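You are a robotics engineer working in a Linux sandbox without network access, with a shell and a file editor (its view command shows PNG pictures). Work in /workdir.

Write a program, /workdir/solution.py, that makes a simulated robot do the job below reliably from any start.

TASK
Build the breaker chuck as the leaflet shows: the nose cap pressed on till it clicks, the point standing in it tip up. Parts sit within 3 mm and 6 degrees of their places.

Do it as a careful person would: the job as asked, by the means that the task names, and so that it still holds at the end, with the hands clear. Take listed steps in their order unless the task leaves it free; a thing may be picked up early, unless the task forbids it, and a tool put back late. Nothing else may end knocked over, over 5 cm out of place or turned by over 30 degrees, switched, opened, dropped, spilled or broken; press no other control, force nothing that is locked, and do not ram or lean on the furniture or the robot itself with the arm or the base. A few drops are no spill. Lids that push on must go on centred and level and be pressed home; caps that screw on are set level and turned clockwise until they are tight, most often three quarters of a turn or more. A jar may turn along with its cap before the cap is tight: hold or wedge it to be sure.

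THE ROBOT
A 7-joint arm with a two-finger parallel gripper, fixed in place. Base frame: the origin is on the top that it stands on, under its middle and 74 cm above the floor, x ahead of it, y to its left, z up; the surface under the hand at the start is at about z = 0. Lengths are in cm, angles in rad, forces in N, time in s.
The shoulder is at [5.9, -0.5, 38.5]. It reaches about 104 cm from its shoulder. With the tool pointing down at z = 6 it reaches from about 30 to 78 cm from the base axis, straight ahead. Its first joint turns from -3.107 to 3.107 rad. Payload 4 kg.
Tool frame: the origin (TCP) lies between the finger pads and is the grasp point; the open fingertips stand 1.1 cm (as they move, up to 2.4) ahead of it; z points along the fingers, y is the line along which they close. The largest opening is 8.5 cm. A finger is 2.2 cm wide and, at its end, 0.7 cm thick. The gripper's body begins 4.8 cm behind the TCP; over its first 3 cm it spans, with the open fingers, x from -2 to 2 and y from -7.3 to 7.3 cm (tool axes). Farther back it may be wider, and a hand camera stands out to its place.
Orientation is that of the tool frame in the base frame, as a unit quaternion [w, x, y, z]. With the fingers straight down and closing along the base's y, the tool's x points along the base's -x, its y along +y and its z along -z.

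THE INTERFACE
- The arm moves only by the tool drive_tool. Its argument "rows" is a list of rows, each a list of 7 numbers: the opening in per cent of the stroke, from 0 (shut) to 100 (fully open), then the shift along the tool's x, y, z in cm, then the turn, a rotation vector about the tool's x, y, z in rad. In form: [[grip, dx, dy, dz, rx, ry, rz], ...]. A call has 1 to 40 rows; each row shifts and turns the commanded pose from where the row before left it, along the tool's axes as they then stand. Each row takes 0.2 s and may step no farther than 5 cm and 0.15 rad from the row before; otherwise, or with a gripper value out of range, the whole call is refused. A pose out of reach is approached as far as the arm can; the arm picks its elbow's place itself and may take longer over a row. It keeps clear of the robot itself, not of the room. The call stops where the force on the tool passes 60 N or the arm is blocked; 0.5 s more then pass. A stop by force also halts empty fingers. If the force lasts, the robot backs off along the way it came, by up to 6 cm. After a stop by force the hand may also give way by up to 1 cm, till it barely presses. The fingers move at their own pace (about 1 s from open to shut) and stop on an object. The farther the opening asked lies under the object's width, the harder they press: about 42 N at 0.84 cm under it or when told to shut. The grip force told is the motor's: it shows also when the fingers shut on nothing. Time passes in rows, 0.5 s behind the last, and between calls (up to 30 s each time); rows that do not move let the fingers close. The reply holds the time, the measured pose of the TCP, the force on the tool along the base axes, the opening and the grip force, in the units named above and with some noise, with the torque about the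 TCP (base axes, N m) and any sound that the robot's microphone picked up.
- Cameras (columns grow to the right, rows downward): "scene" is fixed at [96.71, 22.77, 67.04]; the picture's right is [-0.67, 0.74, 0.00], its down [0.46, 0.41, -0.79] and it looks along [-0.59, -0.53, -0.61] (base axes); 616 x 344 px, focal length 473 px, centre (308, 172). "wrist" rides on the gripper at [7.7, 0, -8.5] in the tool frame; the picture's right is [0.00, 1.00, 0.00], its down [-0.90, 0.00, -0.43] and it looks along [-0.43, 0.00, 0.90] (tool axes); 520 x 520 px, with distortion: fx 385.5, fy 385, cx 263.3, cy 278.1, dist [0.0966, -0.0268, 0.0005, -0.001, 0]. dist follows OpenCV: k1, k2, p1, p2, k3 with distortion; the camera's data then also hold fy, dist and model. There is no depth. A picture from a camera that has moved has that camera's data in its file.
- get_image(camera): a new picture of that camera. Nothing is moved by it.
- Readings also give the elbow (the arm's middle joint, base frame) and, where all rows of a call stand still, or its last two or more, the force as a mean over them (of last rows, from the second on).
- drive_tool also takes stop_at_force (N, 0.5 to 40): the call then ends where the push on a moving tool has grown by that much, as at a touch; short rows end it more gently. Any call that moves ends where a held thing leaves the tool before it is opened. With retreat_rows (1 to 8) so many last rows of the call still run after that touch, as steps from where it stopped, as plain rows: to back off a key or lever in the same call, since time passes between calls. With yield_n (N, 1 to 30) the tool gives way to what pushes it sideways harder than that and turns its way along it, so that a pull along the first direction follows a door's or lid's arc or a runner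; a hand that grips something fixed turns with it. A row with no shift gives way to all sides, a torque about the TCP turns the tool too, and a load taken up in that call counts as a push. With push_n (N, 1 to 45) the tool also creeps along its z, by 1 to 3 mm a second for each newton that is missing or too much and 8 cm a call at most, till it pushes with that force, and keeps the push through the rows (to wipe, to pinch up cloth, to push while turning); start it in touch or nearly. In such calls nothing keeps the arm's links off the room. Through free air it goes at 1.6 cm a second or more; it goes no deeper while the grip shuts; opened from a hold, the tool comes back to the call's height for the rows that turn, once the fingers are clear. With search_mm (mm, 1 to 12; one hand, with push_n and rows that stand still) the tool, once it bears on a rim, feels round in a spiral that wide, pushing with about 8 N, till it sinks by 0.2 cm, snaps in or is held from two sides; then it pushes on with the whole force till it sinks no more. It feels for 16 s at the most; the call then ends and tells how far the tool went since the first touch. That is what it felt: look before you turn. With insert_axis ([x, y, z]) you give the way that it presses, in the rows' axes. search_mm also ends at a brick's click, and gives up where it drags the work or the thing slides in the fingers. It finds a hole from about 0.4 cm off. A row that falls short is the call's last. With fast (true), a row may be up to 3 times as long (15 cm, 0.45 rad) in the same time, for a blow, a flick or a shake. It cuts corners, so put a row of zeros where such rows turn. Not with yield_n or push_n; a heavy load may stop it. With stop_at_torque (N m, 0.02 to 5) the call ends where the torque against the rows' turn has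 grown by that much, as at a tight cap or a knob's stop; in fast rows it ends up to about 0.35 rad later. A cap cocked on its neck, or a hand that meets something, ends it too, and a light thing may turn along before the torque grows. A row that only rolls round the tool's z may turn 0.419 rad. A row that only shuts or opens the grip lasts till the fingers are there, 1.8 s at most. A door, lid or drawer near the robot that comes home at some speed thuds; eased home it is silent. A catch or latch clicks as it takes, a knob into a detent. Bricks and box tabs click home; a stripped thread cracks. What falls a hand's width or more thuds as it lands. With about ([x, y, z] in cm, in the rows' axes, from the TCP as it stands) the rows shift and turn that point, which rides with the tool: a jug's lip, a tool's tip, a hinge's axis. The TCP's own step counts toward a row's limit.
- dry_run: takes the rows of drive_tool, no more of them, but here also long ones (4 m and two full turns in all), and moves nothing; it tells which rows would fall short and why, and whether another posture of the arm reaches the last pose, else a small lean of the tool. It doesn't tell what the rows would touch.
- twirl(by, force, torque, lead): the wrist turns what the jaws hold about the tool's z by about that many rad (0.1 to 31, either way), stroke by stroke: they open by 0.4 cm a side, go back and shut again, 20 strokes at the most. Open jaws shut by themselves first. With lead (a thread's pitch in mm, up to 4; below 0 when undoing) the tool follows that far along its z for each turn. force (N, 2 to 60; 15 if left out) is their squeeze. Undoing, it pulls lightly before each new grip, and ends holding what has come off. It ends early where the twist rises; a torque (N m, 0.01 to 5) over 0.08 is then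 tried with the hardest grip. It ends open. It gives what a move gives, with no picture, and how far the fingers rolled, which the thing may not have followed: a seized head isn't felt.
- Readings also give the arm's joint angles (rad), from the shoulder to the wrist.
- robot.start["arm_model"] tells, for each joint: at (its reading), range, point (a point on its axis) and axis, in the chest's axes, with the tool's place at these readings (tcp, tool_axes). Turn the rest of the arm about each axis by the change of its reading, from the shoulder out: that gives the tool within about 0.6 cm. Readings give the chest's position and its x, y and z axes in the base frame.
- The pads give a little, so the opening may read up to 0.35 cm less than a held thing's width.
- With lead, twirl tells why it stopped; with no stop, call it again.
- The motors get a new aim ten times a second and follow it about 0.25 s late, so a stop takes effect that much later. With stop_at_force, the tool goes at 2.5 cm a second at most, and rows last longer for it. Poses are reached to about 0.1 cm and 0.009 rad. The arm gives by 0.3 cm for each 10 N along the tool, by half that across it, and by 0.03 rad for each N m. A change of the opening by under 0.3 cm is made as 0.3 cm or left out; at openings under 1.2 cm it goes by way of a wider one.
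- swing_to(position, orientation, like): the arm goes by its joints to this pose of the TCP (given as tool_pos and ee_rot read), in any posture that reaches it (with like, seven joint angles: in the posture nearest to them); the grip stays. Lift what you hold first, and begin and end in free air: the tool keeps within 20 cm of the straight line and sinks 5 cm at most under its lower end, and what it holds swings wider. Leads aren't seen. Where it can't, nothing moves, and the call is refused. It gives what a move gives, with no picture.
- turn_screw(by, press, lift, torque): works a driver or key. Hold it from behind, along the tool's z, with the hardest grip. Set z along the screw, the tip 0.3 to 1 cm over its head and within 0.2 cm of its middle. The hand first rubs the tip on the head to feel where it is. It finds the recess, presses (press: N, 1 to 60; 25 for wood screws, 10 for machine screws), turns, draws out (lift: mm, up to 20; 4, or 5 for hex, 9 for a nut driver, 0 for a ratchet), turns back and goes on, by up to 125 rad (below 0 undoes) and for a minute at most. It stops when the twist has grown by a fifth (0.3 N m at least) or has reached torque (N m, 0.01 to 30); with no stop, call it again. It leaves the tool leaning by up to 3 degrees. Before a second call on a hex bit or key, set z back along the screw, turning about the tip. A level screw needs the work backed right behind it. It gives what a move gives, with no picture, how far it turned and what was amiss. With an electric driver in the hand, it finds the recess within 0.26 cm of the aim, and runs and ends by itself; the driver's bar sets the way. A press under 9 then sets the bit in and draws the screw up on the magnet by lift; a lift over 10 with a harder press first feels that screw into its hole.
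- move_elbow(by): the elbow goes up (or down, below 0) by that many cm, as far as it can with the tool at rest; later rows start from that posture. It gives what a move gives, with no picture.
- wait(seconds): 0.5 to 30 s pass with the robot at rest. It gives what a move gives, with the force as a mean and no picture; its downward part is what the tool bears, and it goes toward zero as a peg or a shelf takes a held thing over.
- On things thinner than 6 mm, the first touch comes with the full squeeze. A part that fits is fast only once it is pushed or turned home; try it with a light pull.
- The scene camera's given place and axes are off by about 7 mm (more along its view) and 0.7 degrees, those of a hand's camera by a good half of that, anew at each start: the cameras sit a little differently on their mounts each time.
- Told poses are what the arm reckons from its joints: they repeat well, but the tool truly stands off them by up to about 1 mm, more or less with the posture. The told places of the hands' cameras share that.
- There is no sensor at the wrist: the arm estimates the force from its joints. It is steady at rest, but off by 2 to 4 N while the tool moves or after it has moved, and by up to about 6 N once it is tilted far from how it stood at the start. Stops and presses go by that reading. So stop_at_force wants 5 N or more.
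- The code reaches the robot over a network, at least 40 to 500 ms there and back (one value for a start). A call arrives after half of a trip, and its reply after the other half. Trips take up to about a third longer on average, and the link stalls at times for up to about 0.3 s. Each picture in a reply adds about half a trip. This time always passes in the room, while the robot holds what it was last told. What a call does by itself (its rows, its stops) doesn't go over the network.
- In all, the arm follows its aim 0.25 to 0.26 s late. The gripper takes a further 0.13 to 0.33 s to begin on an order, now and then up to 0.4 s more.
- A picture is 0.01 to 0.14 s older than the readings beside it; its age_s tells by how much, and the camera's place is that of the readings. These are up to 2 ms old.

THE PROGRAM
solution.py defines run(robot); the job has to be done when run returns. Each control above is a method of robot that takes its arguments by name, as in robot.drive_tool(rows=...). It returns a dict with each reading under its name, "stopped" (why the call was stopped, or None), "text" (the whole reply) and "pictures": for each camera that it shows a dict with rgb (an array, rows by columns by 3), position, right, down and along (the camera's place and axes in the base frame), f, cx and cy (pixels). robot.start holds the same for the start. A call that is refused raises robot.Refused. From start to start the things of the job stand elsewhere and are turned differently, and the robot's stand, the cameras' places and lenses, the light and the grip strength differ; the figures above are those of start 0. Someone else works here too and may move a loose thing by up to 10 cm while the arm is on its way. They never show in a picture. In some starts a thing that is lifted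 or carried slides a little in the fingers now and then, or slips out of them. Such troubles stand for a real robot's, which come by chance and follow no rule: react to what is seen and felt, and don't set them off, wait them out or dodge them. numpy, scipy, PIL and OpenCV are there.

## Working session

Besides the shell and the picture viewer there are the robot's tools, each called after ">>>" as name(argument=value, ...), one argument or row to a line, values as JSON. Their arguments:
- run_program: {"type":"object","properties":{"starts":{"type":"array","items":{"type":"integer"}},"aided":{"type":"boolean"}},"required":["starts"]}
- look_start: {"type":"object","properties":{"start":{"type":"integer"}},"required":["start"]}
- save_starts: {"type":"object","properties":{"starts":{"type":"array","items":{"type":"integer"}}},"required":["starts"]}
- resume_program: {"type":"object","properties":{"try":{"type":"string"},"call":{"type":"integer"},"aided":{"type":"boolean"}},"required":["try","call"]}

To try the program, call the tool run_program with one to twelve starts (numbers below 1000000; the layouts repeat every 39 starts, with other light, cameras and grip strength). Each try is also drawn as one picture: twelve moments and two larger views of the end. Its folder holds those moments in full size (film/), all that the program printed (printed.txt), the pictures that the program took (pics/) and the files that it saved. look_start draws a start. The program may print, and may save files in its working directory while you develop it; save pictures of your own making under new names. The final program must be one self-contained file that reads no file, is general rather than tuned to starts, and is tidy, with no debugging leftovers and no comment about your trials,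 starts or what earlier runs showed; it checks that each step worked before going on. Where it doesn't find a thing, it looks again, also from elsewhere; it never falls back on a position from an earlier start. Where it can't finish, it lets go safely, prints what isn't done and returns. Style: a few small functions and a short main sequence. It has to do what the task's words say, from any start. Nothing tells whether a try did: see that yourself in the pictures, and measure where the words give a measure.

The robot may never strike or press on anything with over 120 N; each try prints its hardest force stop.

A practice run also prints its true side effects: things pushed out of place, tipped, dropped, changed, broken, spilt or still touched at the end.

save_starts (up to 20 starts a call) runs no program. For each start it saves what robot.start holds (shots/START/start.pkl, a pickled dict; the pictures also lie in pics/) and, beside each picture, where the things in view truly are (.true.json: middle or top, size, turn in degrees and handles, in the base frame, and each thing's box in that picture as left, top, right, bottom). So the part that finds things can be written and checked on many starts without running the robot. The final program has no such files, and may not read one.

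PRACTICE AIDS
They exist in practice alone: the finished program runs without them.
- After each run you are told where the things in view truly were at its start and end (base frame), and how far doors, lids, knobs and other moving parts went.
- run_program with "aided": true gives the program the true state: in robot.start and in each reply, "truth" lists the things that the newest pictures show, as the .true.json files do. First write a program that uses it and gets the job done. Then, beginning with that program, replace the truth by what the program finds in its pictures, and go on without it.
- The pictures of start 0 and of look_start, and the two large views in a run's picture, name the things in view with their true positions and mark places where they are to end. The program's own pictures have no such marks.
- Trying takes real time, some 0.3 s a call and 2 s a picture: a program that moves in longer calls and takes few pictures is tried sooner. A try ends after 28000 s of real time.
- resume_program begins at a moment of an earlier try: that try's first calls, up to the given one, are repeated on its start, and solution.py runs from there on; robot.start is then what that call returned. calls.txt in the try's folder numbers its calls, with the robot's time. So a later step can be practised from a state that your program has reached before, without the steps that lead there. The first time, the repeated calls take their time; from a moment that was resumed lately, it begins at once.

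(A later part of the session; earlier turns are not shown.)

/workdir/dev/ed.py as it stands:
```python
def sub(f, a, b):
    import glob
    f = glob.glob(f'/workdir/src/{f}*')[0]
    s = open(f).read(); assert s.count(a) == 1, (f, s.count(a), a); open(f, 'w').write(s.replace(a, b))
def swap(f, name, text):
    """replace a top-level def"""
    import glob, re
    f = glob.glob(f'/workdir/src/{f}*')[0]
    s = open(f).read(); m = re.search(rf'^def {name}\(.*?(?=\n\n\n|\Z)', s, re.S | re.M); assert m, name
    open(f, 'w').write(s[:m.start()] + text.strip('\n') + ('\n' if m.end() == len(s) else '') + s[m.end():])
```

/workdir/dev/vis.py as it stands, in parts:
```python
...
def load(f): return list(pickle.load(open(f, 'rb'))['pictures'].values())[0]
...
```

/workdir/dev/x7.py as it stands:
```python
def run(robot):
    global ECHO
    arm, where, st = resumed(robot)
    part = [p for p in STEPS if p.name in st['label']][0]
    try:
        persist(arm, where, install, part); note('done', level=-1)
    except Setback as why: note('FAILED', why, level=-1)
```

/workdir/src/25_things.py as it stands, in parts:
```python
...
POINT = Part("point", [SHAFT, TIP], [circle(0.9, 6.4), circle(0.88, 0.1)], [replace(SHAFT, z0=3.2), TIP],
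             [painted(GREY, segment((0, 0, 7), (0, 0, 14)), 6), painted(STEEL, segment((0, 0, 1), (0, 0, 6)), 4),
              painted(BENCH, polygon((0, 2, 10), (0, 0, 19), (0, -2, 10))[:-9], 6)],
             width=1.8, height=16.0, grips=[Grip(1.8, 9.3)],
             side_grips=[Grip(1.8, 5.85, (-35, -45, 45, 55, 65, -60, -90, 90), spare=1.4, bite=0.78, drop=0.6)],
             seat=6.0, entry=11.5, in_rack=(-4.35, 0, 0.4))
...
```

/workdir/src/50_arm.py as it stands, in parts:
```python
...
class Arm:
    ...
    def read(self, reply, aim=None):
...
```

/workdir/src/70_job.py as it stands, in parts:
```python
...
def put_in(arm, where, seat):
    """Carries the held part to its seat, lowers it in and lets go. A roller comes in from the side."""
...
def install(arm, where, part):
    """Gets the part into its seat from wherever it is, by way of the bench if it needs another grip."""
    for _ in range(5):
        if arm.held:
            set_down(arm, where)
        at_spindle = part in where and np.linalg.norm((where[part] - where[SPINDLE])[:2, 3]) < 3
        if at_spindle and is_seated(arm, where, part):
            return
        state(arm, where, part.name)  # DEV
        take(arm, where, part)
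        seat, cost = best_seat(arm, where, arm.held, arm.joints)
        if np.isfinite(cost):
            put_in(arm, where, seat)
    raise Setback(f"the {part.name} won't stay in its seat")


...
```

View /workdir/runs/029_start81/film.png

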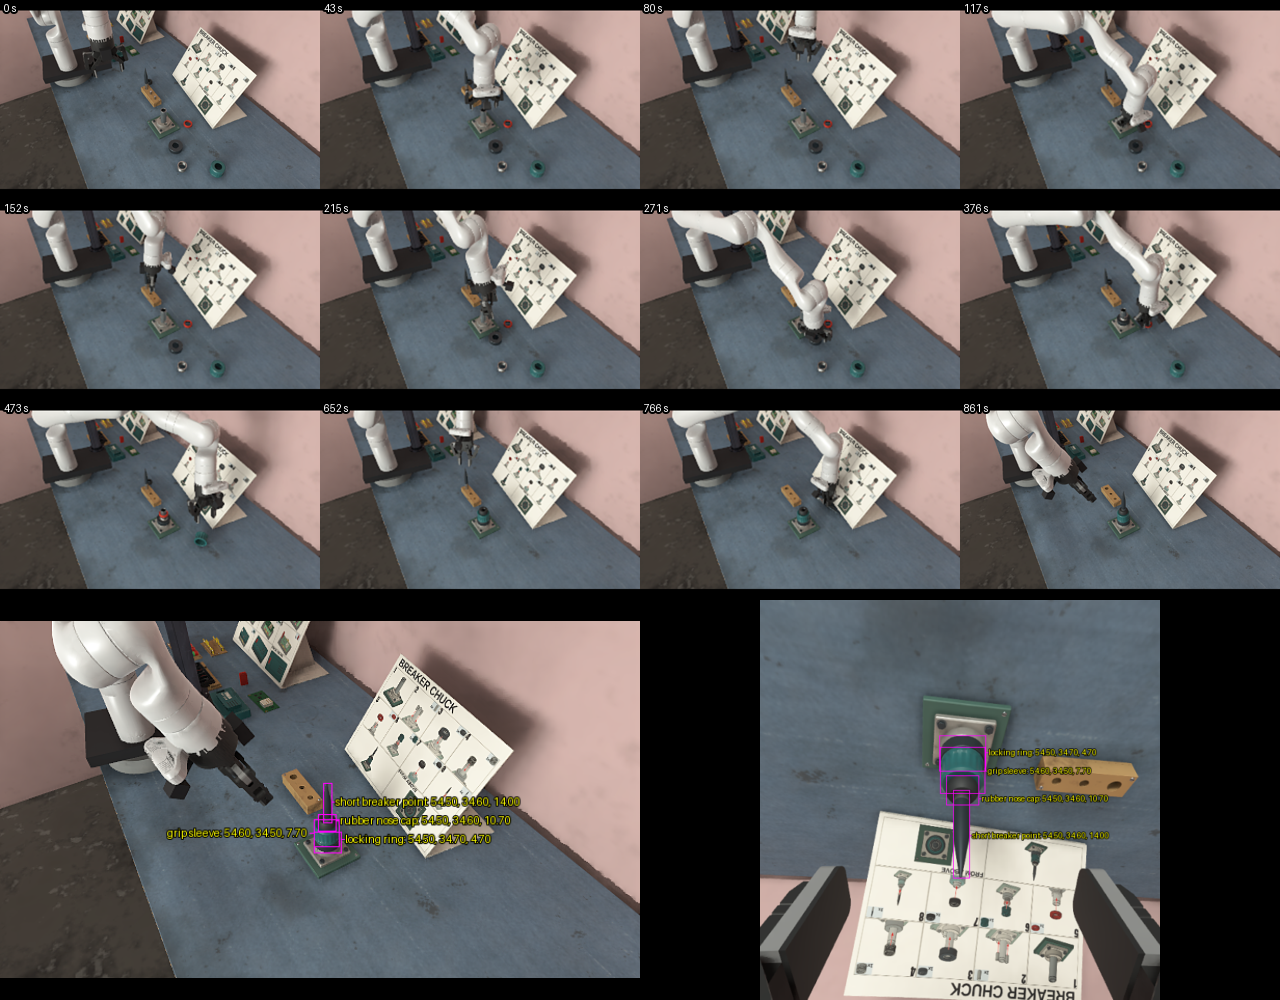

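```bash
cd /workdir && cut -c1-220 runs/029_start81/log.txt | head -70; cat src/25_things.py
```

```text
[290] look [39.18 49.46  0.  ] [60. 25.  1.] 0.12
[290] travel [37.65 46.81 29.07] cost 0.0 lifts 0.0 0.0 2 q [ 0.95  0.46  0.    1.77 -0.09  0.48  0.16]
[293] spot point 0.68 [39.5  48.99  0.9 ] 90.0
[293] look [47.08 51.56  0.9 ] [15.  5.  1.] 0.18
[293] travel [51.54 52.76 22.7 ] cost 0.0 lifts 0.0 0.0 1 q [ 0.88  1.05  0.    0.7   0.05  1.32 -0.63]
[295] look [47.08 51.56  0.9 ] [-165.   -5.    1.] 0.26
[295] travel [39.03 49.41 21.57] cost 0.0 lifts 0.0 0.0 3 q [1.01 0.8  0.   1.29 0.07 0.99 2.36]
[299] inspect point 0.67 [47.13 51.53  0.9 ] 90.0 TRUE [47.1, 51.4, 0.9] tilt 90 in 
[299] roll [47.13 51.53  0.9 ] [ 0.36 -0.93  0.  ] [-5.18   inf -2.79   inf  0.21   inf]
[300] travel [46.88 52.19 12.25] cost 0.0 lifts 0.0 0.0 4 q [ 0.9   1.12  0.    0.89 -0.    1.13 -2.11]
[305] STOP stopped in row 40: the force on the tool changed by as much as was asked; the commanded pose now lies on the r
[307] rolled [ 0.97 -2.72 -0.03] [-1.3  0.9  2.6]
[308] SETBACK the fingers can't get round the point TRUE [47.5, 50.2, 0.9] tilt 90 in tool [-0.86  0.13  4.27]
[309] look [47.92 49.37  0.  ] [45. 25.  1.] 0.12
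[310] travel [45.76 47.21 29.07] cost 0.0 lifts 0.0 0.0 2 q [ 0.89  0.56  0.    1.59  0.08  0.57 -0.17]
[313] spot point 0.64 [40.01 47.78  0.9 ] 90.0
[313] look [47.55 50.46  0.9 ] [30.  5.  1.] 0.18
[313] travel [51.55 52.77 22.7 ] cost 0.0 lifts 0.0 0.0 1 q [ 0.87  1.04  0.    0.73  0.03  1.29 -0.35]
[315] look [47.55 50.46  0.9 ] [-165.   -5.    1.] 0.27
[315] travel [39.5  48.3  21.57] cost 0.0 lifts 0.0 0.0 3 q [0.99 0.78 0.   1.32 0.07 0.98 2.37]
[319] inspect point 0.65 [47.63 50.2   0.9 ] 90.0 TRUE [47.5, 50.2, 0.9] tilt 90 in 
[319] plan point [40.05 47.64  0.9 ] lean 90.0 cost 3.28 tilt 90.0 yaw -161.36
[320] travel [46.64 49.86 10.56] cost 0.0 lifts 0.0 0.0 1 q [ 0.89  1.09  0.    1.02 -0.    1.03  2.58]
[322] close point 0.63 [40.06 47.99  0.9 ] 90.0 [0.32 0.63 0.52 0.37]
[322] plan point [40.06 47.99  0.9 ] lean 90.0 cost 3.64 tilt 90.0 yaw -162.06
[326] gripped 1.76 30.5 off [-0.01 -0.07 -0.  ]
[329] in hand [ 0.08  0.04 -0.  ] -0.34 [0.47 0.47] w 1.76 30.6 TRUE [47.5, 50.3, 8.7] tilt 89 in tool [-0.82 -0.05  1.88] 
[329] travel [54.83 32.87 22.56] cost 0.25 lifts 0.15 0.0 4 q [ 0.04  1.26  0.    1.44 -1.47  1.61 -0.43]
[334] in hand [ 0.13 -0.05 -0.17] 0.02 [0.45 0.61] w 1.76 30.1 TRUE [54.6, 34.6, 23.3] tilt 0 in tool [-0.74  0.01  1.75] SLID
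[336] in hand [ 0.03 -0.    0.  ] -0.0 [0.72 0.72] w 1.76 30.6 TRUE [54.6, 34.5, 20.0] tilt 0 in tool [-0.74 -0.06  1.74] 
[336] line up [ 0.04 -0.04 -0.05] spindle [0. 0. 0.] aim off [-0.    0.02  0.05] [-0.01  0.09  0.23]
[338] push [ 0.    0.03 -0.09] [-0.6  5.5 -1.6] 1.76 True
[341] look [54.54 34.59 14.  ] [-75. -25.   1.] 0.32
[342] travel [58.6  19.45 31.21] cost 0.0 lifts 0.0 0.0 1 q [ 0.12  0.7   0.    1.24 -0.45  1.29 -1.28]
[344] TRUE [54.5, 34.6, 14.0] tilt 0 in tool [-7.02  0.03 22.28]
[344] check point 0.73 [0.58]
[344] done


# ---------------------------------------------------------------- the things

# Colours are log(red/green), log(blue/green) and log(brightness), all relative to the bench.
BENCH, PAPER, STEEL = (0.01, -0.01, -0.07), (0.16, -0.16, 0.65), (0.16, -0.13, 0.25)
GREEN, TEAL, RED = (-0.05, -0.19, -0.18), (-0.28, -0.12, -0.2), (1.05, -0.23, -0.22)
ORANGE, GREY, BLACK = (0.38, -0.46, 0.12), (0.08, -0.07, -0.3), (0.14, -0.11, -0.57)

TUBE_TOP, POCKET_X, RACK_TOP = 11.0, 2.0, 3.02

SPINDLE = Shape(
    "spindle", [block(5.44, 5.44, 1.05), block(3.8, 3.8, 2.2), Drum(2.9, 0, 3.6), Drum(1.3, 0, TUBE_TOP)],
    [rectangle(5.44, 5.44, 1.05), rectangle(3.8, 3.8, 2.2), circle(2.9, 3.6), circle(0.96, TUBE_TOP)]
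    + [circle(0.655, 3.6, s * POCKET_X) for s in (1, -1)]
    + [circle(0.51, 2.48, x, y) for x, y in product((3.05, -3.05), repeat=2)]
    + [circle(0.33, 1.1, c, c) for c in (4.75, -4.75)],
    [Drum(1.29, 4.6, 9.6)],
    [painted(GREEN, rectangle(4.8, 4.8, 1.05), 16), painted(STEEL, circle(2.9, 3), 8)], np.pi / 2)

RACK = Shape("rack", [block(6.72, 2.18, RACK_TOP)], [rectangle(6.72, 2.18, z) for z in (RACK_TOP, 0)], [],
             [painted(ORANGE, rectangle(5.8, 1.4, RACK_TOP), 16)], np.pi / 2)


def leaflet_frame(inset):
    corners = [(s * (21.1 - inset), 15.2 + t * (15.2 - inset)) for s, t in ((1, 1), (-1, 1), (-1, -1), (1, -1))]
    return polygon(*((x, -9.6 + 0.49 * up, 0.2 + 0.872 * up) for x, up in corners))


LEAFLET = Shape(
    "leaflet", [Hull((x, y, z) for x in (-21.1, 21.1) for y, z in ((-9.7, 0), (5.3, 26.7), (9.7, 0)))],
    [leaflet_frame(0)], [],
    [painted(PAPER, leaflet_frame(2), 24), painted(BENCH, segment((-21, -13, 0), (21, -13, 0)), 8)], np.pi)

STAND = Shape("robot's stand", [Hull(product((-10, 12), (-13.5, 21.5), (0, 10))), Drum(9, 0, 10),
                                Drum(5.5, 0, 42, x=6), Drum(3.5, 0, 120, x=-5.5, y=17.5)])
WALL = Shape("wall along the rack, and the next workplace", [
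    Hull(product((-60, 120), (40, 70), (0, 150))), Hull(product((-100, -45), (0, 40), (0, 28)))])
UNSEEN = Shape("room not yet seen", [block(200, 200, 27)])


@dataclass
class Grip:
    """A way to hold a part, told as if it stood upright."""
    width: float                # between the finger pads
    low: float                  # how far over its foot the fingertips end
    tilts: tuple = (12, 0, 24, 36, 44, 52, 60, -12, -24, -36)      # of the tool in degrees, the best first
    squeeze: float = 1.0        # how far under the width the fingers are told to shut
    spare: float = 2.0          # how far over the width they open
    offset: float = 0.0         # of the TCP from the part's axis, along the line of closing
    bite: float = 2.0           # how far past the axis the pads may reach
    drop: float | None = 0.0    # how far over its seat it is let go; None if the grip only serves to carry
    endwise: bool = False       # the pads are on its ends; `low` is then told as if it lay on its side


@dataclass(eq=False, kw_only=True)
class Part(Shape):
    width: float
    height: float
    grips: list                 # for when it stands, the best first
    side_grips: list            # for when it lies
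    seat: float                 # height of its foot when it is in place
    entry: float = TUBE_TOP     # height of the rim that its foot has to pass
    two_way: bool = False       # both ends are alike
    in_rack: tuple = ()         # the place of its foot in the rack

    def __post_init__(self):
        self.flip = pose(self.height * Z, np.pi * X)
        # how it may rest on the bench, and how else it may come to rest: on or in the rack, or leaning
        tips = (0, 90) if self.two_way else (0, 90, -90, 180)
        self.rests = [self.tipped(a) for a in tips]
        if self.in_rack:
            self.odd_rests = [shifted(rest, RACK_TOP * Z) for rest in self.rests] + [pose(self.in_rack * Z)]
        else:
            self.odd_rests = [self.tipped(a + b) for a in tips[::3] for b in (-30, -15, 15, 30)]

    def middle(self, T):
        return apply(T, self.height / 2 * Z)

    def tipped(self, degrees):
        """Its pose on the bench when it is tipped by this angle."""
        turn = pose(turn=degrees * DEG * Y)
        rise = np.abs(turn[2, [0, 2]]) @ [self.width, self.height] / 2
        return shifted(turn, rise * Z - self.middle(turn))

    def frame(self, grip):
        """The frame in which the grip is told, in the part's own."""
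        return pose([-self.width / 2, 0, self.height / 2], np.c_[Y, Z, X]) if grip.endwise else UPRIGHT


def ring_part(name, colour, width, height, rims, wall, grips, hollow=0.0, **handling):
    """A ring, or a cup with this hollow under a thin lid.

    Its rims (radius, height) begin with the outer and the inner one of its top face.
    """
    top, bore, lid = rims[0][0], min(rim[0] for rim in rims), height - 0.4
    rims = rims + ([(hollow, 0.08), (hollow, lid), (bore, lid)] if hollow else [])
    solids = [Drum(wall.r - 0.03, 0.1, height - 0.3, max(bore, hollow) + 0.05),
              Drum(top, lid + 0.05, height - 0.03, bore + 0.12)]
    side_grips = [replace(grips[-1], tilts=(44, 52, 60, -36, 90)),
                  Grip(height, width - 1.6, (0,), grips[0].squeeze, drop=None, endwise=True)]
    beside = [segment((0, y, 0), (0, y, height / 2)) for y in (width / 2 + 1.2, -width / 2 - 1.2)]
    swatches = [painted(colour, circle((top + rims[1][0]) / 2, height - 0.2), 10), painted(BENCH, np.vstack(beside), 4)]
    return Part(name, solids, [circle(*rim) for rim in rims], [wall], swatches, width=width, height=height,
                grips=grips, side_grips=side_grips, two_way=not hollow, **handling)


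ROLLERS = [Part(name, [Drum(0.6, 0.15, 2.65), Drum(0.47, 0, 2.8)],
                [circle(0.45, 2.8), circle(0.6, 2.65), circle(0.6, 0.15)], [Drum(0.6, 0.2, 2.6)],
                [painted(STEEL, circle(0.25, 2.8), 7)], width=1.2, height=2.8,
                grips=[Grip(1.2, 1.25, (-15, -12, -20, -25, -30, -35), bite=0.5)],
                side_grips=[Grip(1.2, 0.7, (-35, -45, 45, 55, -60, -90, 90), spare=1.2, bite=0.5, drop=0.55),
                            Grip(2.8, 0.15, (0, 12, -12), spare=1.4, bite=0.3, drop=None, endwise=True)],
                seat=2.4, entry=3.6, two_way=True, in_rack=(x, 0, 2))
           for name, x in (("first locking roller", 4.36), ("second locking roller", 0.21))]
RING = ring_part("locking ring", GREY, 5.97, 2.1, [(2.94, 2.07), (1.35, 2.07), (2.95, 0.07)], Drum(2.96, 0.2, 1.7),
                 [Grip(5.97, 1.1)], hollow=2.66, seat=3.6)
SPRING = ring_part("coil spring", STEEL, 3.6, 2.4, [(1.79, 2.4), (1.43, 2.4), (1.75, 0.11)], Coil(1.78, 0.2, 2.2),
                   [Grip(3.6, 0.5)], seat=5.7)
BUFFER = ring_part("buffer ring", RED, 4.0, 1.1, [(1.87, 1.1), (1.42, 1.11), (2.0, 0.11), (1.33, 0.08)],
                   Drum(1.98, 0.2, 0.7),
                   [Grip(1.1, 0.5, (0,), spare=1.0, offset=1.45, drop=2.45), Grip(4.0, 0.15, squeeze=0.8, drop=None)],
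                   seat=8.1)
SLEEVE = ring_part("grip sleeve", TEAL, 5.35, 4.0, [(2.37, 4.0), (1.36, 3.92), (2.65, 3.69), (2.63, 0.03)],
                   Drum(2.55, 0.9, 3.4), [Grip(5.35, 1.8)], hollow=2.04, seat=5.7)
CAP = ring_part("nose cap", BLACK, 3.8, 1.7, [(1.59, 1.7), (1.04, 1.72), (1.9, 0.08)], Drum(1.88, 0.2, 1.3),
                [Grip(3.8, 0.3, squeeze=0.27, drop=0.2)], hollow=1.44, seat=9.8)
SHAFT, TIP = Drum(0.89, 0.1, 11.2), Drum(0.89, 11.2, 15.9, taper=0.17)
POINT = Part("point", [SHAFT, TIP], [circle(0.9, 6.4), circle(0.88, 0.1)], [replace(SHAFT, z0=3.2), TIP],
             [painted(GREY, segment((0, 0, 7), (0, 0, 14)), 6), painted(STEEL, segment((0, 0, 1), (0, 0, 6)), 4),
              painted(BENCH, polygon((0, 2, 10), (0, 0, 19), (0, -2, 10))[:-9], 6)],
             width=1.8, height=16.0, grips=[Grip(1.8, 9.3)],
             side_grips=[Grip(1.8, 5.85, (-35, -45, 45, 55, 65, -60, -90, 90), spare=1.4, bite=0.78, drop=0.6)],
             seat=6.0, entry=11.5, in_rack=(-4.35, 0, 0.4))

STEPS = [*ROLLERS, RING, SPRING, BUFFER, SLEEVE, CAP, POINT]
```

```bash
cd /workdir && cat src/20_shape.py src/30_view.py src/35_find.py
```

```text
# ---------------------------------------------------------------- shapes

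def circle(r, z, x=0.0, y=0.0):
    """Edge samples (place, direction) of a level circle."""
    a = np.linspace(0, 2 * np.pi, int(12 + 12 * r), endpoint=False)
    return np.c_[x + r * np.cos(a), y + r * np.sin(a), z + 0 * a, -np.sin(a), np.cos(a), 0 * a]


def segment(a, b):
    a, b = np.array(a, float), np.array(b, float)
    n = int(3 + 1.6 * np.linalg.norm(b - a))
    return np.c_[np.linspace(a, b, n + 2)[1:-1], np.tile(unit(b - a), (n, 1))]


def polygon(*corners):
    return np.vstack([segment(corners[i - 1], c) for i, c in enumerate(corners)])


def rectangle(x, y, z):
    return polygon((x, y, z), (-x, y, z), (-x, -y, z), (x, -y, z))


def painted(colour, samples, count=12):
    """Swatches (place, colour) along these edge samples."""
    picks = np.linspace(0, len(samples), count, endpoint=False).astype(int)
    return np.c_[samples[picks, :3], np.tile(colour, (count, 1))]


def outside(*gaps):
    """Signed distance from a solid, given the gaps to its sides."""
    gaps = np.array(gaps)
    return np.linalg.norm(np.maximum(gaps, 0), axis=0) + np.minimum(gaps.max(0), 0)


@dataclass
class Drum:
    """An upright cylinder or cone, maybe with a bore."""
    r: float
    z0: float
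    z1: float
    bore: float = -9.0
    x: float = 0.0
    y: float = 0.0
    taper: float = 0.0      # loss of radius for each cm of height

    def radius(self, z):
        return self.r - self.taper * (z - self.z0)

    def distance(self, P):
        r, z = np.hypot(P[..., 0] - self.x, P[..., 1] - self.y), P[..., 2]
        return outside(np.maximum(r - self.radius(z), self.bore - r), self.z0 - z, z - self.z1)

    def corners(self):
        return np.vstack([circle(self.radius(z), z, self.x, self.y)[:, :3] for z in (self.z0, self.z1)])

    def flanks(self, eye):
        """The lines that bound it as seen from the eye: two, or none from nearly end on."""
        foot = np.array([self.x, self.y, 0])
        cosine = self.radius(eye[2]) / (np.hypot(*(eye - foot)[:2]) + 1e-9)
        if abs(cosine) > 0.85:
            return []
        sides = [level(heading(eye - foot) + s * np.arccos(cosine)) for s in (1, -1)]
        return [segment(*(foot + z * Z + self.radius(z) * side for z in (self.z0, self.z1))) for side in sides]


class Coil(Drum):
    """A wall of wire, whose turns show from the side."""

    def flanks(self, eye):
        if abs(unit(eye - self.z1 / 2 * Z)[2]) > 0.6:
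            return super().flanks(eye)
        turns = np.vstack([circle(self.r, z) for z in np.linspace(self.z0, self.z1, 10)])
        return [turns[turns[:, :2] @ unit(eye[:2]) > 0.45 * self.r]]


class Hull:
    """The convex solid with these corners."""

    def __init__(self, points):
        self.points = np.array(list(points), float)
        self.sides = np.unique(ConvexHull(self.points).equations.round(6), axis=0)

    def distance(self, P):
        return outside(*np.moveaxis(P @ self.sides[:, :3].T + self.sides[:, 3], -1, 0))

    def corners(self):
        return self.points


def block(x, y, z):
    return Hull(product((-x, x), (-y, y), (0, z)))


@dataclass(eq=False)
class Shape:
    """Solids, their sharp edges, round walls whose outline shows, and swatches of colour."""
    name: str
    solids: list
    edges: list = field(default_factory=list)
    walls: list = field(default_factory=list)
    swatches: list = field(default_factory=list)
    yaw_span: float = 0.0       # half the turn about the vertical after which it looks the same

    @cached_property
    def size(self):
        return np.linalg.norm(np.ptp(np.vstack([s.corners() for s in self.solids]), axis=0)) / 2

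    def distance(self, P):
        return np.min([s.distance(P) for s in self.solids], axis=0)

    def hides(self, eye, P):
        steps = np.r_[0.12:4:0.12, 4:14:0.3][:, None, None]
        return (self.distance(P + steps * unit(eye - P)) < -0.03).any(0)

    def outline(self, eye):
        """The edge samples that show from the eye."""
        samples = np.vstack(self.edges + [line for wall in self.walls for line in wall.flanks(eye)])
        return samples[~self.hides(eye, samples[:, :3])]


# ---------------------------------------------------------------- pictures

def sample(image, uv, mode=cv2.INTER_LINEAR):
    """The image's values at pixels uv; zero off the picture."""
    flat = np.clip(uv, -9, 9999).astype(np.float32).reshape(-1, 2)
    grid = np.resize(flat, (len(flat) // 1000 + 1, 1000, 2))
    values = cv2.remap(image, grid, None, mode).reshape(-1, *image.shape[2:])
    return values[:len(flat)].reshape(uv.shape[:-1] + image.shape[2:])


def edge_directions(tone):
    """Per pixel: the doubled angle of its edge as a vector, of length 1 where the edge is clear."""
    gx, gy = (cv2.Sobel(tone, cv2.CV_32F, *d, scale=1 / 8) for d in ((1, 0), (0, 1)))
    xx, yy, xy = (gx * gx).sum(2), (gy * gy).sum(2), (gx * gy).sum(2)
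    return np.dstack([xx - yy, 2 * xy]) / (xx + yy + 0.025 ** 2)[..., None]


def bench_relative(rgb):
    """The picture's colours relative to the bench round them, which is the bluest large area."""
    r, g, b = np.moveaxis(np.log(cv2.GaussianBlur(rgb, (0, 0), 0.7) + 6), -1, 0)
    colour = np.dstack([r - g, b - g, (r + g + b) / 3])
    blueness = 2 * b - r - g - (colour[..., 2] < np.percentile(colour[..., 2], 20))
    colour -= np.median(colour[blueness >= np.percentile(blueness, 75)], axis=0)
    bench = np.exp(-((colour / np.float32([0.08, 0.06, 0.8])) ** 4).sum(-1))
    colour[..., 2] -= cv2.blur(bench * colour[..., 2], (101, 101)) / (cv2.blur(bench, (101, 101)) + 0.02)
    return colour


class View:
    """A picture with its camera's pose and lens. `blind` marks the pixels to ignore."""

    def __init__(self, picture):
        axes = np.array([picture[k] for k in ("right", "down", "along")]).T
        self.camera = pose(picture["position"], Rotation.from_matrix(axes).as_matrix())
        self.focal = np.array([picture["f"], picture.get("fy", picture["f"])])
        self.centre = np.array([picture["cx"], picture["cy"]])
        self.dist = np.array(picture.get("dist", np.zeros(5)), float)
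        self.rgb = picture["rgb"].astype(np.float32)
        self.tone = cv2.GaussianBlur(np.sqrt(self.rgb / np.median(self.rgb) + 0.04), (0, 0), 0.7)
        self.colour = bench_relative(self.rgb)
        self.grain = edge_directions(self.tone)
        warmth = self.colour[..., 0] - self.colour[..., 1]
        warm = np.maximum((warmth - 0.06) / 0.16, (self.rgb[..., 0] - 235) / 10)
        self.steel = np.minimum(warm, (0.65 - warmth) / 0.2).clip(0, 1)     # 0 on the bench and on the rack
        self.blind = np.zeros(self.rgb.shape[:2], np.uint8)

    @property
    def eye(self):
        return self.camera[:3, 3]

    def pixel_size(self, place):
        return np.linalg.norm(place - self.eye) / self.focal[0]

    def project(self, P):
        Q = (P - self.eye) @ self.camera[:3, :3]
        depth = np.maximum(Q[..., 2], 1e-3)
        x, y = Q[..., 0] / depth, Q[..., 1] / depth
        k1, k2, p1, p2, k3 = self.dist
        r = np.minimum(x * x + y * y, 2)
        bent = [x * k + 2 * p1 * x * y + p2 * (r + 2 * x * x), y * k + p1 * (r + 2 * y * y) + 2 * p2 * x * y]
        return np.stack(bent, -1) * self.focal + self.centre

    def shows(self, uv):
        return sample(1 - self.blind, uv, cv2.INTER_NEAREST) > 0

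    def in_front(self, corners):
        """Corners of that part of a convex solid which lies in front of the camera."""
        depth = (corners - self.eye) @ self.camera[:3, 2] - 2
        front, back = corners[depth > 0], corners[depth <= 0, None]
        share = depth[depth > 0] / (depth[depth > 0] - depth[depth <= 0, None])
        return np.vstack([front, *(front + share[..., None] * (back - front))])

    def without(self, things, rim=1):
        """A copy that is blind where these (shape, pose) things are."""
        view = copy(self)
        view.blind = np.zeros_like(self.blind)
        for shape, T in things:
            for solid in shape.solids:
                P = self.in_front(apply(T, solid.corners()))
                if len(P):
                    uv = self.project(P)
                    uv /= np.maximum(np.abs(uv).max(1, keepdims=True) / 9000, 1)
                    cv2.fillConvexPoly(view.blind, cv2.convexHull(uv.round().astype(np.int32)), 1)
        view.blind = cv2.dilate(view.blind, np.ones((2 * rim + 1,) * 2)) | self.blind
        return view

    def trace(self, samples):
        """Pixels and picture normals of edge samples."""
        uv = self.project(samples[..., :3])
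        along = unit(self.project(samples[..., :3] + 0.01 * samples[..., 3:]) - uv)
        return uv, along[..., ::-1] * [1, -1]

    def mean_shown(self, values, uv, filler=0.0):
        """The mean of the values whose pixels show; if under half do, the filler makes up that half."""
        shown = self.shows(uv)
        lack = np.maximum(0.5 * shown.shape[-1] - shown.sum(-1), 1e-9)
        return ((values * shown).sum(-1) + filler * lack) / (shown.sum(-1) + lack)

    def support(self, samples, blur=0.0):
        """How well picture edges follow the samples (last axis but one): 1 at best, 0 by chance."""
        uv, n = self.trace(samples)
        grain = sample(cv2.GaussianBlur(self.grain, (0, 0), blur) if blur else self.grain, uv)
        nx, ny = n[..., 0], n[..., 1]
        return self.mean_shown(grain[..., 0] * (nx * nx - ny * ny) + grain[..., 1] * 2 * nx * ny, uv)

    def likeness(self, places, colours):
        """How well the picture has these colours at these places (last axis but one), from 0 to 1."""
        uv = self.project(places)
        leeway = np.c_[0.07 + 0.25 * np.abs(colours[:, :2]), np.maximum(2.5 * np.abs(colours[:, 0]), 0.4)]
        misfit = (((sample(self.colour, uv) - colours) / leeway) ** 2).sum(-1)
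        return self.mean_shown(np.exp(-0.5 * misfit), uv, 0.3)

    def nearest_edges(self, samples, reach):
        """For each sample: the edge pixel found within reach, the normal, and a weight."""
        uv, n = self.trace(samples)
        steps = np.arange(-reach - 1.5, reach + 1.6, 0.5)
        across, along = uv[:, None] + steps[:, None] * n[:, None], n[:, None, ::-1] * [1, -1]
        profile = np.mean([sample(self.tone, across + k * along) for k in (-1.5, 0, 1.5)], axis=0)
        slope = np.linalg.norm(profile[:, 2:] - profile[:, :-2], axis=2)
        before, here, after, steps = slope[:, :-2], slope[:, 1:-1], slope[:, 2:], steps[2:-2]
        peaks = here * (here >= before) * (here >= after) * np.exp(-0.5 * (steps / reach) ** 2)
        best = np.arange(len(uv)), peaks.argmax(1)
        bend = np.minimum(before[best] - 2 * here[best] + after[best], -1e-6)
        found = uv + (steps[best[1]] + 0.25 * (before[best] - after[best]) / bend)[:, None] * n
        weight = np.clip((peaks[best] - 0.012) / 0.04, 0, 1) * self.shows(uv + 3 * n) * self.shows(uv - 3 * n)
        return found, n, weight


# ---------------------------------------------------------------- finding things in pictures

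Find = namedtuple("Find", "merit pose")


def best_of(finds):
    return max([Find(0.0, None), *finds], key=lambda found: found.merit)


def placed(samples, T):
    """Edge samples moved by a pose or by a stack of poses."""
    R = np.swapaxes(T[..., :3, :3], -1, -2)
    return np.concatenate([samples[:, :3] @ R + T[..., None, :3, 3], samples[:, 3:] @ R], axis=-1)


def poses(twists):
    """A stack of poses from rows of shift and rotation vector."""
    T = np.tile(np.eye(4), (len(twists), 1, 1))
    T[:, :3, :3], T[:, :3, 3] = Rotation.from_rotvec(twists[:, 3:]).as_matrix(), twists[:, :3]
    return T


def grid(spans, steps):
    """All combinations of multiples of each step that cover each span either way."""
    axes = [s * np.arange(-round(span / s), round(span / s) + 1) for span, s in zip(spans, steps)]
    return np.stack(np.meshgrid(*axes, indexing="ij"), -1).reshape(-1, len(axes))


def seen(view, shape, T):
    """The shape's edge samples that face the camera when it has pose T, in its own frame."""
    return shape.outline(apply(inv(T), view.eye))


def edge_match(view, shape, T):
    return view.support(placed(seen(view, shape, T), T))


def colour_match(view, shape, T, shifts=np.zeros(3)):
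    """How well the picture has every colour of the shape at this pose, or at shifts of it: 1 at best."""
    likeness = [view.likeness(shifts[..., None, :] + apply(T, s[:, :3]), s[:, 3:]) for s in shape.swatches]
    return np.exp(np.average(np.log(np.add(likeness, 0.02)), axis=0, weights=[len(s) for s in shape.swatches]))


def lying_roller(shape, T):
    """Such a one is told by its patch of steel; its reflections would mislead a fit by edges."""
    return shape in ROLLERS and abs(T[2, 2]) < 0.5


def patch_match(view, roller, T):
    """How well a roller at each of these poses fills a steel patch of its own: 1 at best."""
    foot, axis = T[:, None, :3, 3], T[:, None, :3, 2]
    side = unit(np.cross(axis, foot - view.eye))
    ahead, crest = unit(np.cross(foot - view.eye, side)), 0.5 * np.cross(axis, side)
    bulge = np.abs((crest * ahead).sum(-1, keepdims=True))
    spine = foot + np.linspace(0.15, roller.height - 0.15, 6)[:, None] * axis
    core = [spine + crest * np.cos(a) + 0.5 * side * np.sin(a) for a in (-1.1, 0, 1.1)]
    rim = [spine[:, 1:5] + k * side for k in (-0.9, -0.7, 0.7, 0.9)]
    rim += [spine[:, [end]] + sign * (bulge + gap) * ahead + k * side
            for end, sign in ((0, -1), (-1, 1)) for gap in (0.3, 0.5) for k in (-0.3, -0.1, 0.1, 0.3)]
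    core, rim = (view.project(np.concatenate(points, axis=1)) for points in (core, rim))
    return view.mean_shown(sample(view.steel, core), core) + sample(1 - view.steel, rim).mean(-1) - 1


def merit(view, shape, T):
    """How well the picture shows the shape's edges and colours at this pose, from 0 to 1."""
    if lying_roller(shape, T):
        return max(patch_match(view, shape, T[None])[0], 0) ** 2
    return max(edge_match(view, shape, T), 0) ** 0.62 * colour_match(view, shape, T) ** 0.38


def in_sight(view, shape, T):
    return view.shows(view.project(apply(T, seen(view, shape, T)[:, :3]))).mean() > 0.85


def settle(scenes, start, spread, reaches=(3, 2, 1.5)):
    """Fits parameters so that model edges lie on picture edges.

    scenes(x) lists (view, shape, pose) for parameters x; `spread` is how far they may be from `start`.
    """
    x, spread = np.array(start, float), np.maximum(spread, 1e-5)
    for reach in reaches:
        marks = []
        for view, shape, T in scenes(x):
            samples = seen(view, shape, T)
            marks.append((samples[:, :3], *view.nearest_edges(placed(samples, T), reach)))

        def misses(y):
            return np.concatenate([((view.project(apply(T, P)) - found) * n).sum(1)
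                                   for (view, _, T), (P, found, n, _) in zip(scenes(y), marks)])

        trust, first, step = np.concatenate([m[3] for m in marks]), misses(x), np.zeros(len(x))
        slopes = np.array([misses(x + d) - first for d in np.diag(spread * 1e-3)]).T / 1e-3
        for _ in range(6):
            weight = trust / (1 + ((first + slopes @ step) / (0.35 * reach)) ** 2) / 2
            step = -np.linalg.solve(slopes.T * weight @ slopes + np.eye(len(x)),
                                    slopes.T @ (weight * first) + (x - start) / spread)
        x = x + step * spread
    return x


def fit(view, shape, T, span, pivot=None):
    """The pose that puts the shape's edges on the picture's.

    It differs from T by about `span` at most: shifts along and turns about the axes of the pivot.
    """
    pivot = T if pivot is None else pivot
    local = inv(pivot) @ T
    step = 2.5 * view.pixel_size(pivot[:3, 3])
    twists = grid(span, [step] * 3 + [step / shape.size] * 3)
    support = view.support(placed(seen(view, shape, T), pivot @ poses(twists) @ local), blur=1.2)
    best = twists[np.argmax(support - 0.02 * ((twists / np.maximum(span, 1e-5)) ** 2).sum(1))]

    def moved(x):
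        return pivot @ pose(x[:3], x[3:]) @ local

    return moved(settle(lambda x: [(view, shape, moved(x))], best, span))


def nudged(view, shape, T, span):
    """The find at about this pose, after a small shift and turn on the bench."""
    if not lying_roller(shape, T):
        middle = shape.middle(T) if shape in STEPS else T[:3, 3]
        T = fit(view, shape, T, [span, span, 0, 0, 0, min(yaw_span(shape, T), 0.12)], pose(middle))
    return Find(merit(view, shape, T), T)


def yaw_span(shape, T):
    return shape.yaw_span if abs(T[2, 2]) > 0.99 else np.pi / 2


def guess_by_edges(view, shape, rest, places, step):
    """The best few poses near these places, by colours first and then by edges."""
    yaws, options = grid([yaw_span(shape, rest)], [0.16])[:, 0], []
    for yaw in yaws:
        turned = pose(turn=yaw * Z) @ rest
        colour = colour_match(view, shape, turned, places)
        best = np.argsort(-colour)[:max(1500 // len(yaws), 250)]
        outline = placed(seen(view, shape, shifted(turned, places[best[0]])), turned)
        blur = max(0.8, 0.4 * step / view.pixel_size(places[best[0]]))
        edges = view.support(outline + places[best, None] @ np.eye(3, 6), blur)
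        options.append(np.c_[places[best, :2], np.full(len(best), yaw), np.sqrt(colour[best]) * (0.05 + edges.clip(0))])
    options = np.vstack(options)
    for _ in range(3):
        x, y, yaw, _ = options[options[:, 3].argmax()]
        options[np.linalg.norm((options[:, :3] - [x, y, yaw]) * [1, 1, shape.size], axis=1) < shape.size / 2, 3] = -1
        yield pose([x, y, 0], yaw * Z) @ rest


def guess_by_patch(view, roller, rest, places, step):
    """The best pose of a lying roller near these places."""
    def matches(options):
        return patch_match(view, roller, poses(options @ np.eye(6)[[0, 1, 5]]) @ rest)

    uv = view.project(places + roller.middle(rest))
    places = places[np.argsort(-sample(view.steel - cv2.blur(view.steel, (61, 61)), uv))[:1500]]
    options = np.vstack([places + yaw * Z for yaw in 0.3 * np.arange(11)])
    for fineness in (3, 9):
        options = options[matches(options).argmax()] + grid([3] * 3, [1] * 3) * [step, step, 0.3] / fineness
    match = matches(options)
    x, y, yaw = options[match > match.max() - 0.02].mean(0)
    yield pose([x, y, 0], yaw * Z) @ rest


def find(view, shape, near, radius, rest=UPRIGHT):
    """The best pose within the radius of a shape that rests on the bench like this, and its merit."""
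    step = max(shape.size / 9, 0.3)
    places = grid([radius] * 2, [step] * 2)
    places = np.c_[places[np.hypot(*places.T) < radius + step] + near[:2]] @ np.eye(2, 3)
    places = places[view.shows(view.project(places))]
    guess = guess_by_patch if lying_roller(shape, rest) else guess_by_edges
    guesses = guess(view, shape, rest, places, step) if len(places) else []
    return best_of(nudged(view, shape, T, step) for T in guesses)


def identify(views, part, near):
    """The pose near this place that suits all the pictures best, however the part has come to rest."""
    finds = []
    for view, (i, rest) in product(views, enumerate(part.rests + part.odd_rests)):
        T = find(view, part, near, 7, rest).pose
        if T is not None:
            merits = [nudged(other, part, T, 0.15).merit for other in views]
            finds.append(Find(np.mean(merits) - 0.02 * (i >= len(part.rests)), T))
    return best_of(finds)
```

```bash
cd /workdir && cat dev/build.py && grep -n "plan point" runs/027_start81/log.txt | head -3 | cut -c1-200; awk '/plan point/{f=1} f{print; n++} n>22{exit}' runs/027_start81/log.txt | cut -c1-220; python - <<'E'
import pickle
r=pickle.load(open('/workdir/runs/027_start81/records.pkl','rb'))
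print([(x.get('call'),x.get('label')) for x in r if isinstance(x,dict) and 'label' in x])
E
```

```text
"""build.py [final] | build.py EXPERIMENT.py RUN_DIR CALL"""
import glob, sys, pickle, re
src = ''.join(open(f).read() for f in sorted(glob.glob('/workdir/src/*.py')))
if 'final' in sys.argv: src = ''.join(l for l in src.splitlines(True) if '# DEV' not in l)
else:
    tail = open('/workdir/dev/devtail.py').read()
    if len(sys.argv) > 1:
        exp = open(sys.argv[1]).read()
        if len(sys.argv) > 2:
            d, n = sys.argv[2], int(sys.argv[3]); s = int(re.search(r'start(\d+)', d).group(1))
            start = {k: v for k, v in pickle.load(open(f'/workdir/shots/{s}/start.pkl', 'rb')).items() if k != 'pictures'}
            st = [r for r in pickle.load(open(d + '/records.pkl', 'rb')) if r['n'] <= n and r['kind'] == 'state'][-1]
            if st['n'] != n: st = dict(st, n=n); st.pop('reply')
            exp = f'RESUME = {pickle.dumps((start, st))!r}\n' + exp
        tail = tail.replace('#EXPERIMENT', exp)
    src += tail
open('/workdir/solution.py', 'w').write(src); compile(src, 'solution.py', 'exec'); print(len(src.splitlines()), 'lines')
208:[267] plan point [30.77 34.86  0.4 ] lean 0.0 cost 0.59 tilt 12.0 yaw -36.65
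211:[270] plan point [30.84 34.89  0.4 ] lean 0.0 cost 0.34 tilt 12.0 yaw -36.67
[267] plan point [30.77 34.86  0.4 ] lean 0.0 cost 0.59 tilt 12.0 yaw -36.65
[268] travel [30.55 35.03 20.31] cost 0.0 lifts 0.0 0.0 1 q [ 1.11  0.56  0.    1.85  0.29  0.79 -1.96]
[270] rack [35.14 35.52  0.  ] 0.84 part 0.6
[270] plan point [30.84 34.89  0.4 ] lean 0.0 cost 0.34 tilt 12.0 yaw -36.67
[274] gripped 1.8 30.2 off [-0.03  0.    0.04]
[277] in hand [-0.05  0.02 -1.92] -0.04 [0.34 0.58] w 1.56 23.6  SLID
[277] travel [54.21 34.64 29.44] cost 0.03 lifts 0.0 0.0 1 q [ 0.7   0.66  0.    1.31  0.18  1.04 -0.9 ]
[278] HEARD thud
[278] STOP the held thing left the tool; the commanded pose is now the measured one
[278] SETBACK the point slipped in the fingers 
[280] in hand [-0. -0. -0.] 0.03 [ 0.01 -0.02] w 0.84 0.1  
[280] look [48.92 36.13  0.  ] [45. 25.  1.] 0.13
[281] travel [46.76 33.97 29.07] cost 0.0 lifts 0.0 0.0 2 q [ 0.66  0.39  0.    1.88 -0.12  0.44  0.22]
[284] spot point 0.58 [39.82 48.75  0.9 ] 90.0
[284] look [47.27 51.67  0.9 ] [30.  5.  1.] 0.17
[284] travel [51.27 53.98 22.7 ] cost 0.0 lifts 0.0 0.0 1 q [ 0.88  1.07  0.    0.67  0.03  1.32 -0.37]
[286] look [47.27 51.67  0.9 ] [-165.   -5.    1.] 0.28
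[286] travel [39.21 49.51 21.57] cost 0.0 lifts 0.0 0.0 3 q [1.01 0.8  0.   1.28 0.07 1.   2.36]
[290] inspect point 0.66 [47.19 51.56  0.9 ] 90.0 
[290] SETBACK the fingers can't get at the point 
[290] look [39.22 49.48  0.  ] [60. 25.  1.] 0.12
[290] travel [37.69 46.83 29.07] cost 0.0 lifts 0.0 0.0 2 q [ 0.95  0.46  0.    1.77 -0.09  0.48  0.16]
[293] spot point 0.69 [39.51 48.98  0.9 ] 90.0
[(None, 'first locking roller'), (None, 'second locking roller'), (None, 'locking ring'), (None, 'setback locking ring'), (None, 'locking ring'), (None, 'coil spring'), (None, 'buffer ring'), (None, 'grip sleeve'), (None, 'setback grip sleeve'), (None, 'grip sleeve'), (None, 'grip sleeve'), (None, 'nose cap'), (None, 'point'), (None, 'setback point'), (None, 'point'), (None, 'setback point'), (None, 'point'), (None, 'setback point'), (None, 'point'), (None, 'setback point'), (None, 'point'), (None, 'setback point'), (None, 'point'), (None, 'setback point'), (None, 'point'), (None, 'setback point'), (None, 'point'), (None, 'setback point'), (None, 'point'), (None, 'setback point'), (None, 'point'), (None, 'setback point')]
```

```bash
cd /workdir && cp -r src src_v6 && python - <<'E'
exec(open('/workdir/dev/ed.py').read())
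sub('70', """        if np.isfinite(cost):
            put_in(arm, where, seat)
""", """        slid_to_tip = part is POINT and arm.width < POINT.width - 0.15
        if np.isfinite(cost) and not slid_to_tip:
            put_in(arm, where, seat)
""")
import pickle
r=pickle.load(open('/workdir/runs/027_start81/records.pkl','rb'))
print([(x.get('n'),x.get('label')) for x in r if isinstance(x,dict) and 'label' in x][:15])
E
python dev/build.py dev/x7.py runs/027_start81 267
```

```text
[(22, 'first locking roller'), (47, 'second locking roller'), (73, 'locking ring'), (85, 'setback locking ring'), (87, 'locking ring'), (122, 'coil spring'), (145, 'buffer ring'), (170, 'grip sleeve'), (182, 'setback grip sleeve'), (184, 'grip sleeve'), (207, 'grip sleeve'), (235, 'nose cap'), (267, 'point'), (278, 'setback point'), (280, 'point')]
1539 lines
```

>>> resume_program(
  try="027_start81",
  call=267,
  aided=true,
)

```text
start 81: the program ran to its end; ended at 727 s after 36 calls; force stops 0; side effects: none; picture: runs/030_start81/film.png
truly, at the start (base frame, cm): locking roller middle [35.3, 35.6, 3.4], turned 9.0 degrees; locking roller middle [39.5, 36.3, 3.4], turned 9.0 degrees; locking ring middle [67.3, 34.9, 1.1], turned -68.0 degrees; coil spring middle [76.5, 33.4, 1.2], turned -7.0 degrees; buffer ring middle [58.1, 45.3, 0.6], turned 127.0 degrees; grip sleeve middle [82.7, 45.4, 2.0], turned -116.0 degrees; short breaker point middle [30.8, 34.9, 8.4], turned 9.0 degrees; rubber nose cap middle [23.9, 38.4, 0.9], turned 180.0 degrees
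truly, at the end (base frame, cm): locking ring middle [54.5, 34.7, 4.7], turned 10.0 degrees; grip sleeve middle [54.5, 34.6, 7.7], turned -120.0 degrees; short breaker point middle [54.5, 34.6, 14.0], turned 21.0 degrees; rubber nose cap middle [54.5, 34.6, 10.7], turned -126.0 degrees
[303] done
calls 303 cpu 3
```

```bash
cd /workdir && cut -c1-220 runs/030_start81/log.txt | head -70
```

```text
[267] plan point [30.77 34.86  0.4 ] lean 0.0 cost 0.59 tilt 12.0 yaw -36.65
[268] travel [30.55 35.03 20.31] cost 0.0 lifts 0.0 0.0 1 q [ 1.11  0.56  0.    1.85  0.29  0.79 -1.96]
[270] rack [35.15 35.55  0.  ] 0.84 part 0.58
[270] plan point [30.85 34.91  0.4 ] lean 0.0 cost 0.35 tilt 12.0 yaw -36.6
[274] gripped 1.8 29.2 off [ 0.03  0.   -0.01]
[277] in hand [-0.04  0.03 -1.95] -0.09 [0.35 0.63] w 1.6 22.7 TRUE [30.7, 34.9, 14.3] tilt 0 in tool [-1.    0.09  5.91] SLID
[277] set down [30.85 34.91  0.4 ] 0.0 0.32
[277] travel [30.58 35.1  20.26] cost 0.0 lifts 0.0 0.0 1 q [ 1.11  0.55  0.    1.87  0.31  0.76 -1.86]
[281] plan point [30.85 34.91  0.4 ] lean 0.0 cost 0.43 tilt 12.0 yaw -15.0
[282] travel [30.58 34.98 20.31] cost 0.0 lifts 0.0 0.0 1 q [ 1.1   0.52  0.    1.93  0.33  0.67 -1.63]
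[284] rack [35.13 35.52  0.  ] 0.89 part 0.73
[284] plan point [30.82 34.89  0.4 ] lean 0.0 cost 0.34 tilt 12.0 yaw -6.67
[288] gripped 1.8 29.6 off [ 0.05 -0.04  0.04]
[291] in hand [ 0.09  0.03 -0.  ] 0.2 [0.8 0.8] w 1.8 29.7 TRUE [30.8, 34.8, 16.4] tilt 0 in tool [-0.6   0.03  3.87] 
[291] travel [54.36 34.64 27.52] cost 0.0 lifts 0.0 0.0 1 q [ 0.7   0.68  0.    1.33  0.18  1.   -0.9 ]
[293] in hand [ 0.   -0.   -0.01] -0.06 [0.76 0.77] w 1.76 29.4 TRUE [54.6, 34.6, 23.6] tilt 0 in tool [-0.58 -0.05  3.86] 
[295] in hand [-0.    0.   -0.01] -0.02 [0.74 0.74] w 1.76 29.2 TRUE [54.6, 34.6, 20.1] tilt 0 in tool [-0.59 -0.02  3.91] 
[295] line up [0.03 0.06 0.  ] spindle [0.05 0.   0.03] aim off [ 0.01 -0.02  0.02] [-0.17 -0.06 -0.03]
[297] push [ 0.03 -0.    0.  ] [ 0.1  1.1 -0.2] 1.76 True
[300] look [54.54 34.59 14.  ] [-75. -25.   1.] 0.32
[301] travel [58.6  19.45 31.21] cost 0.0 lifts 0.0 0.0 1 q [ 0.12  0.7   0.    1.24 -0.45  1.29 -1.28]
[303] TRUE [54.5, 34.6, 14.0] tilt 0 in tool [-7.03 -0.05 22.21]
[303] check point 0.75 [0.61]
[303] done
```

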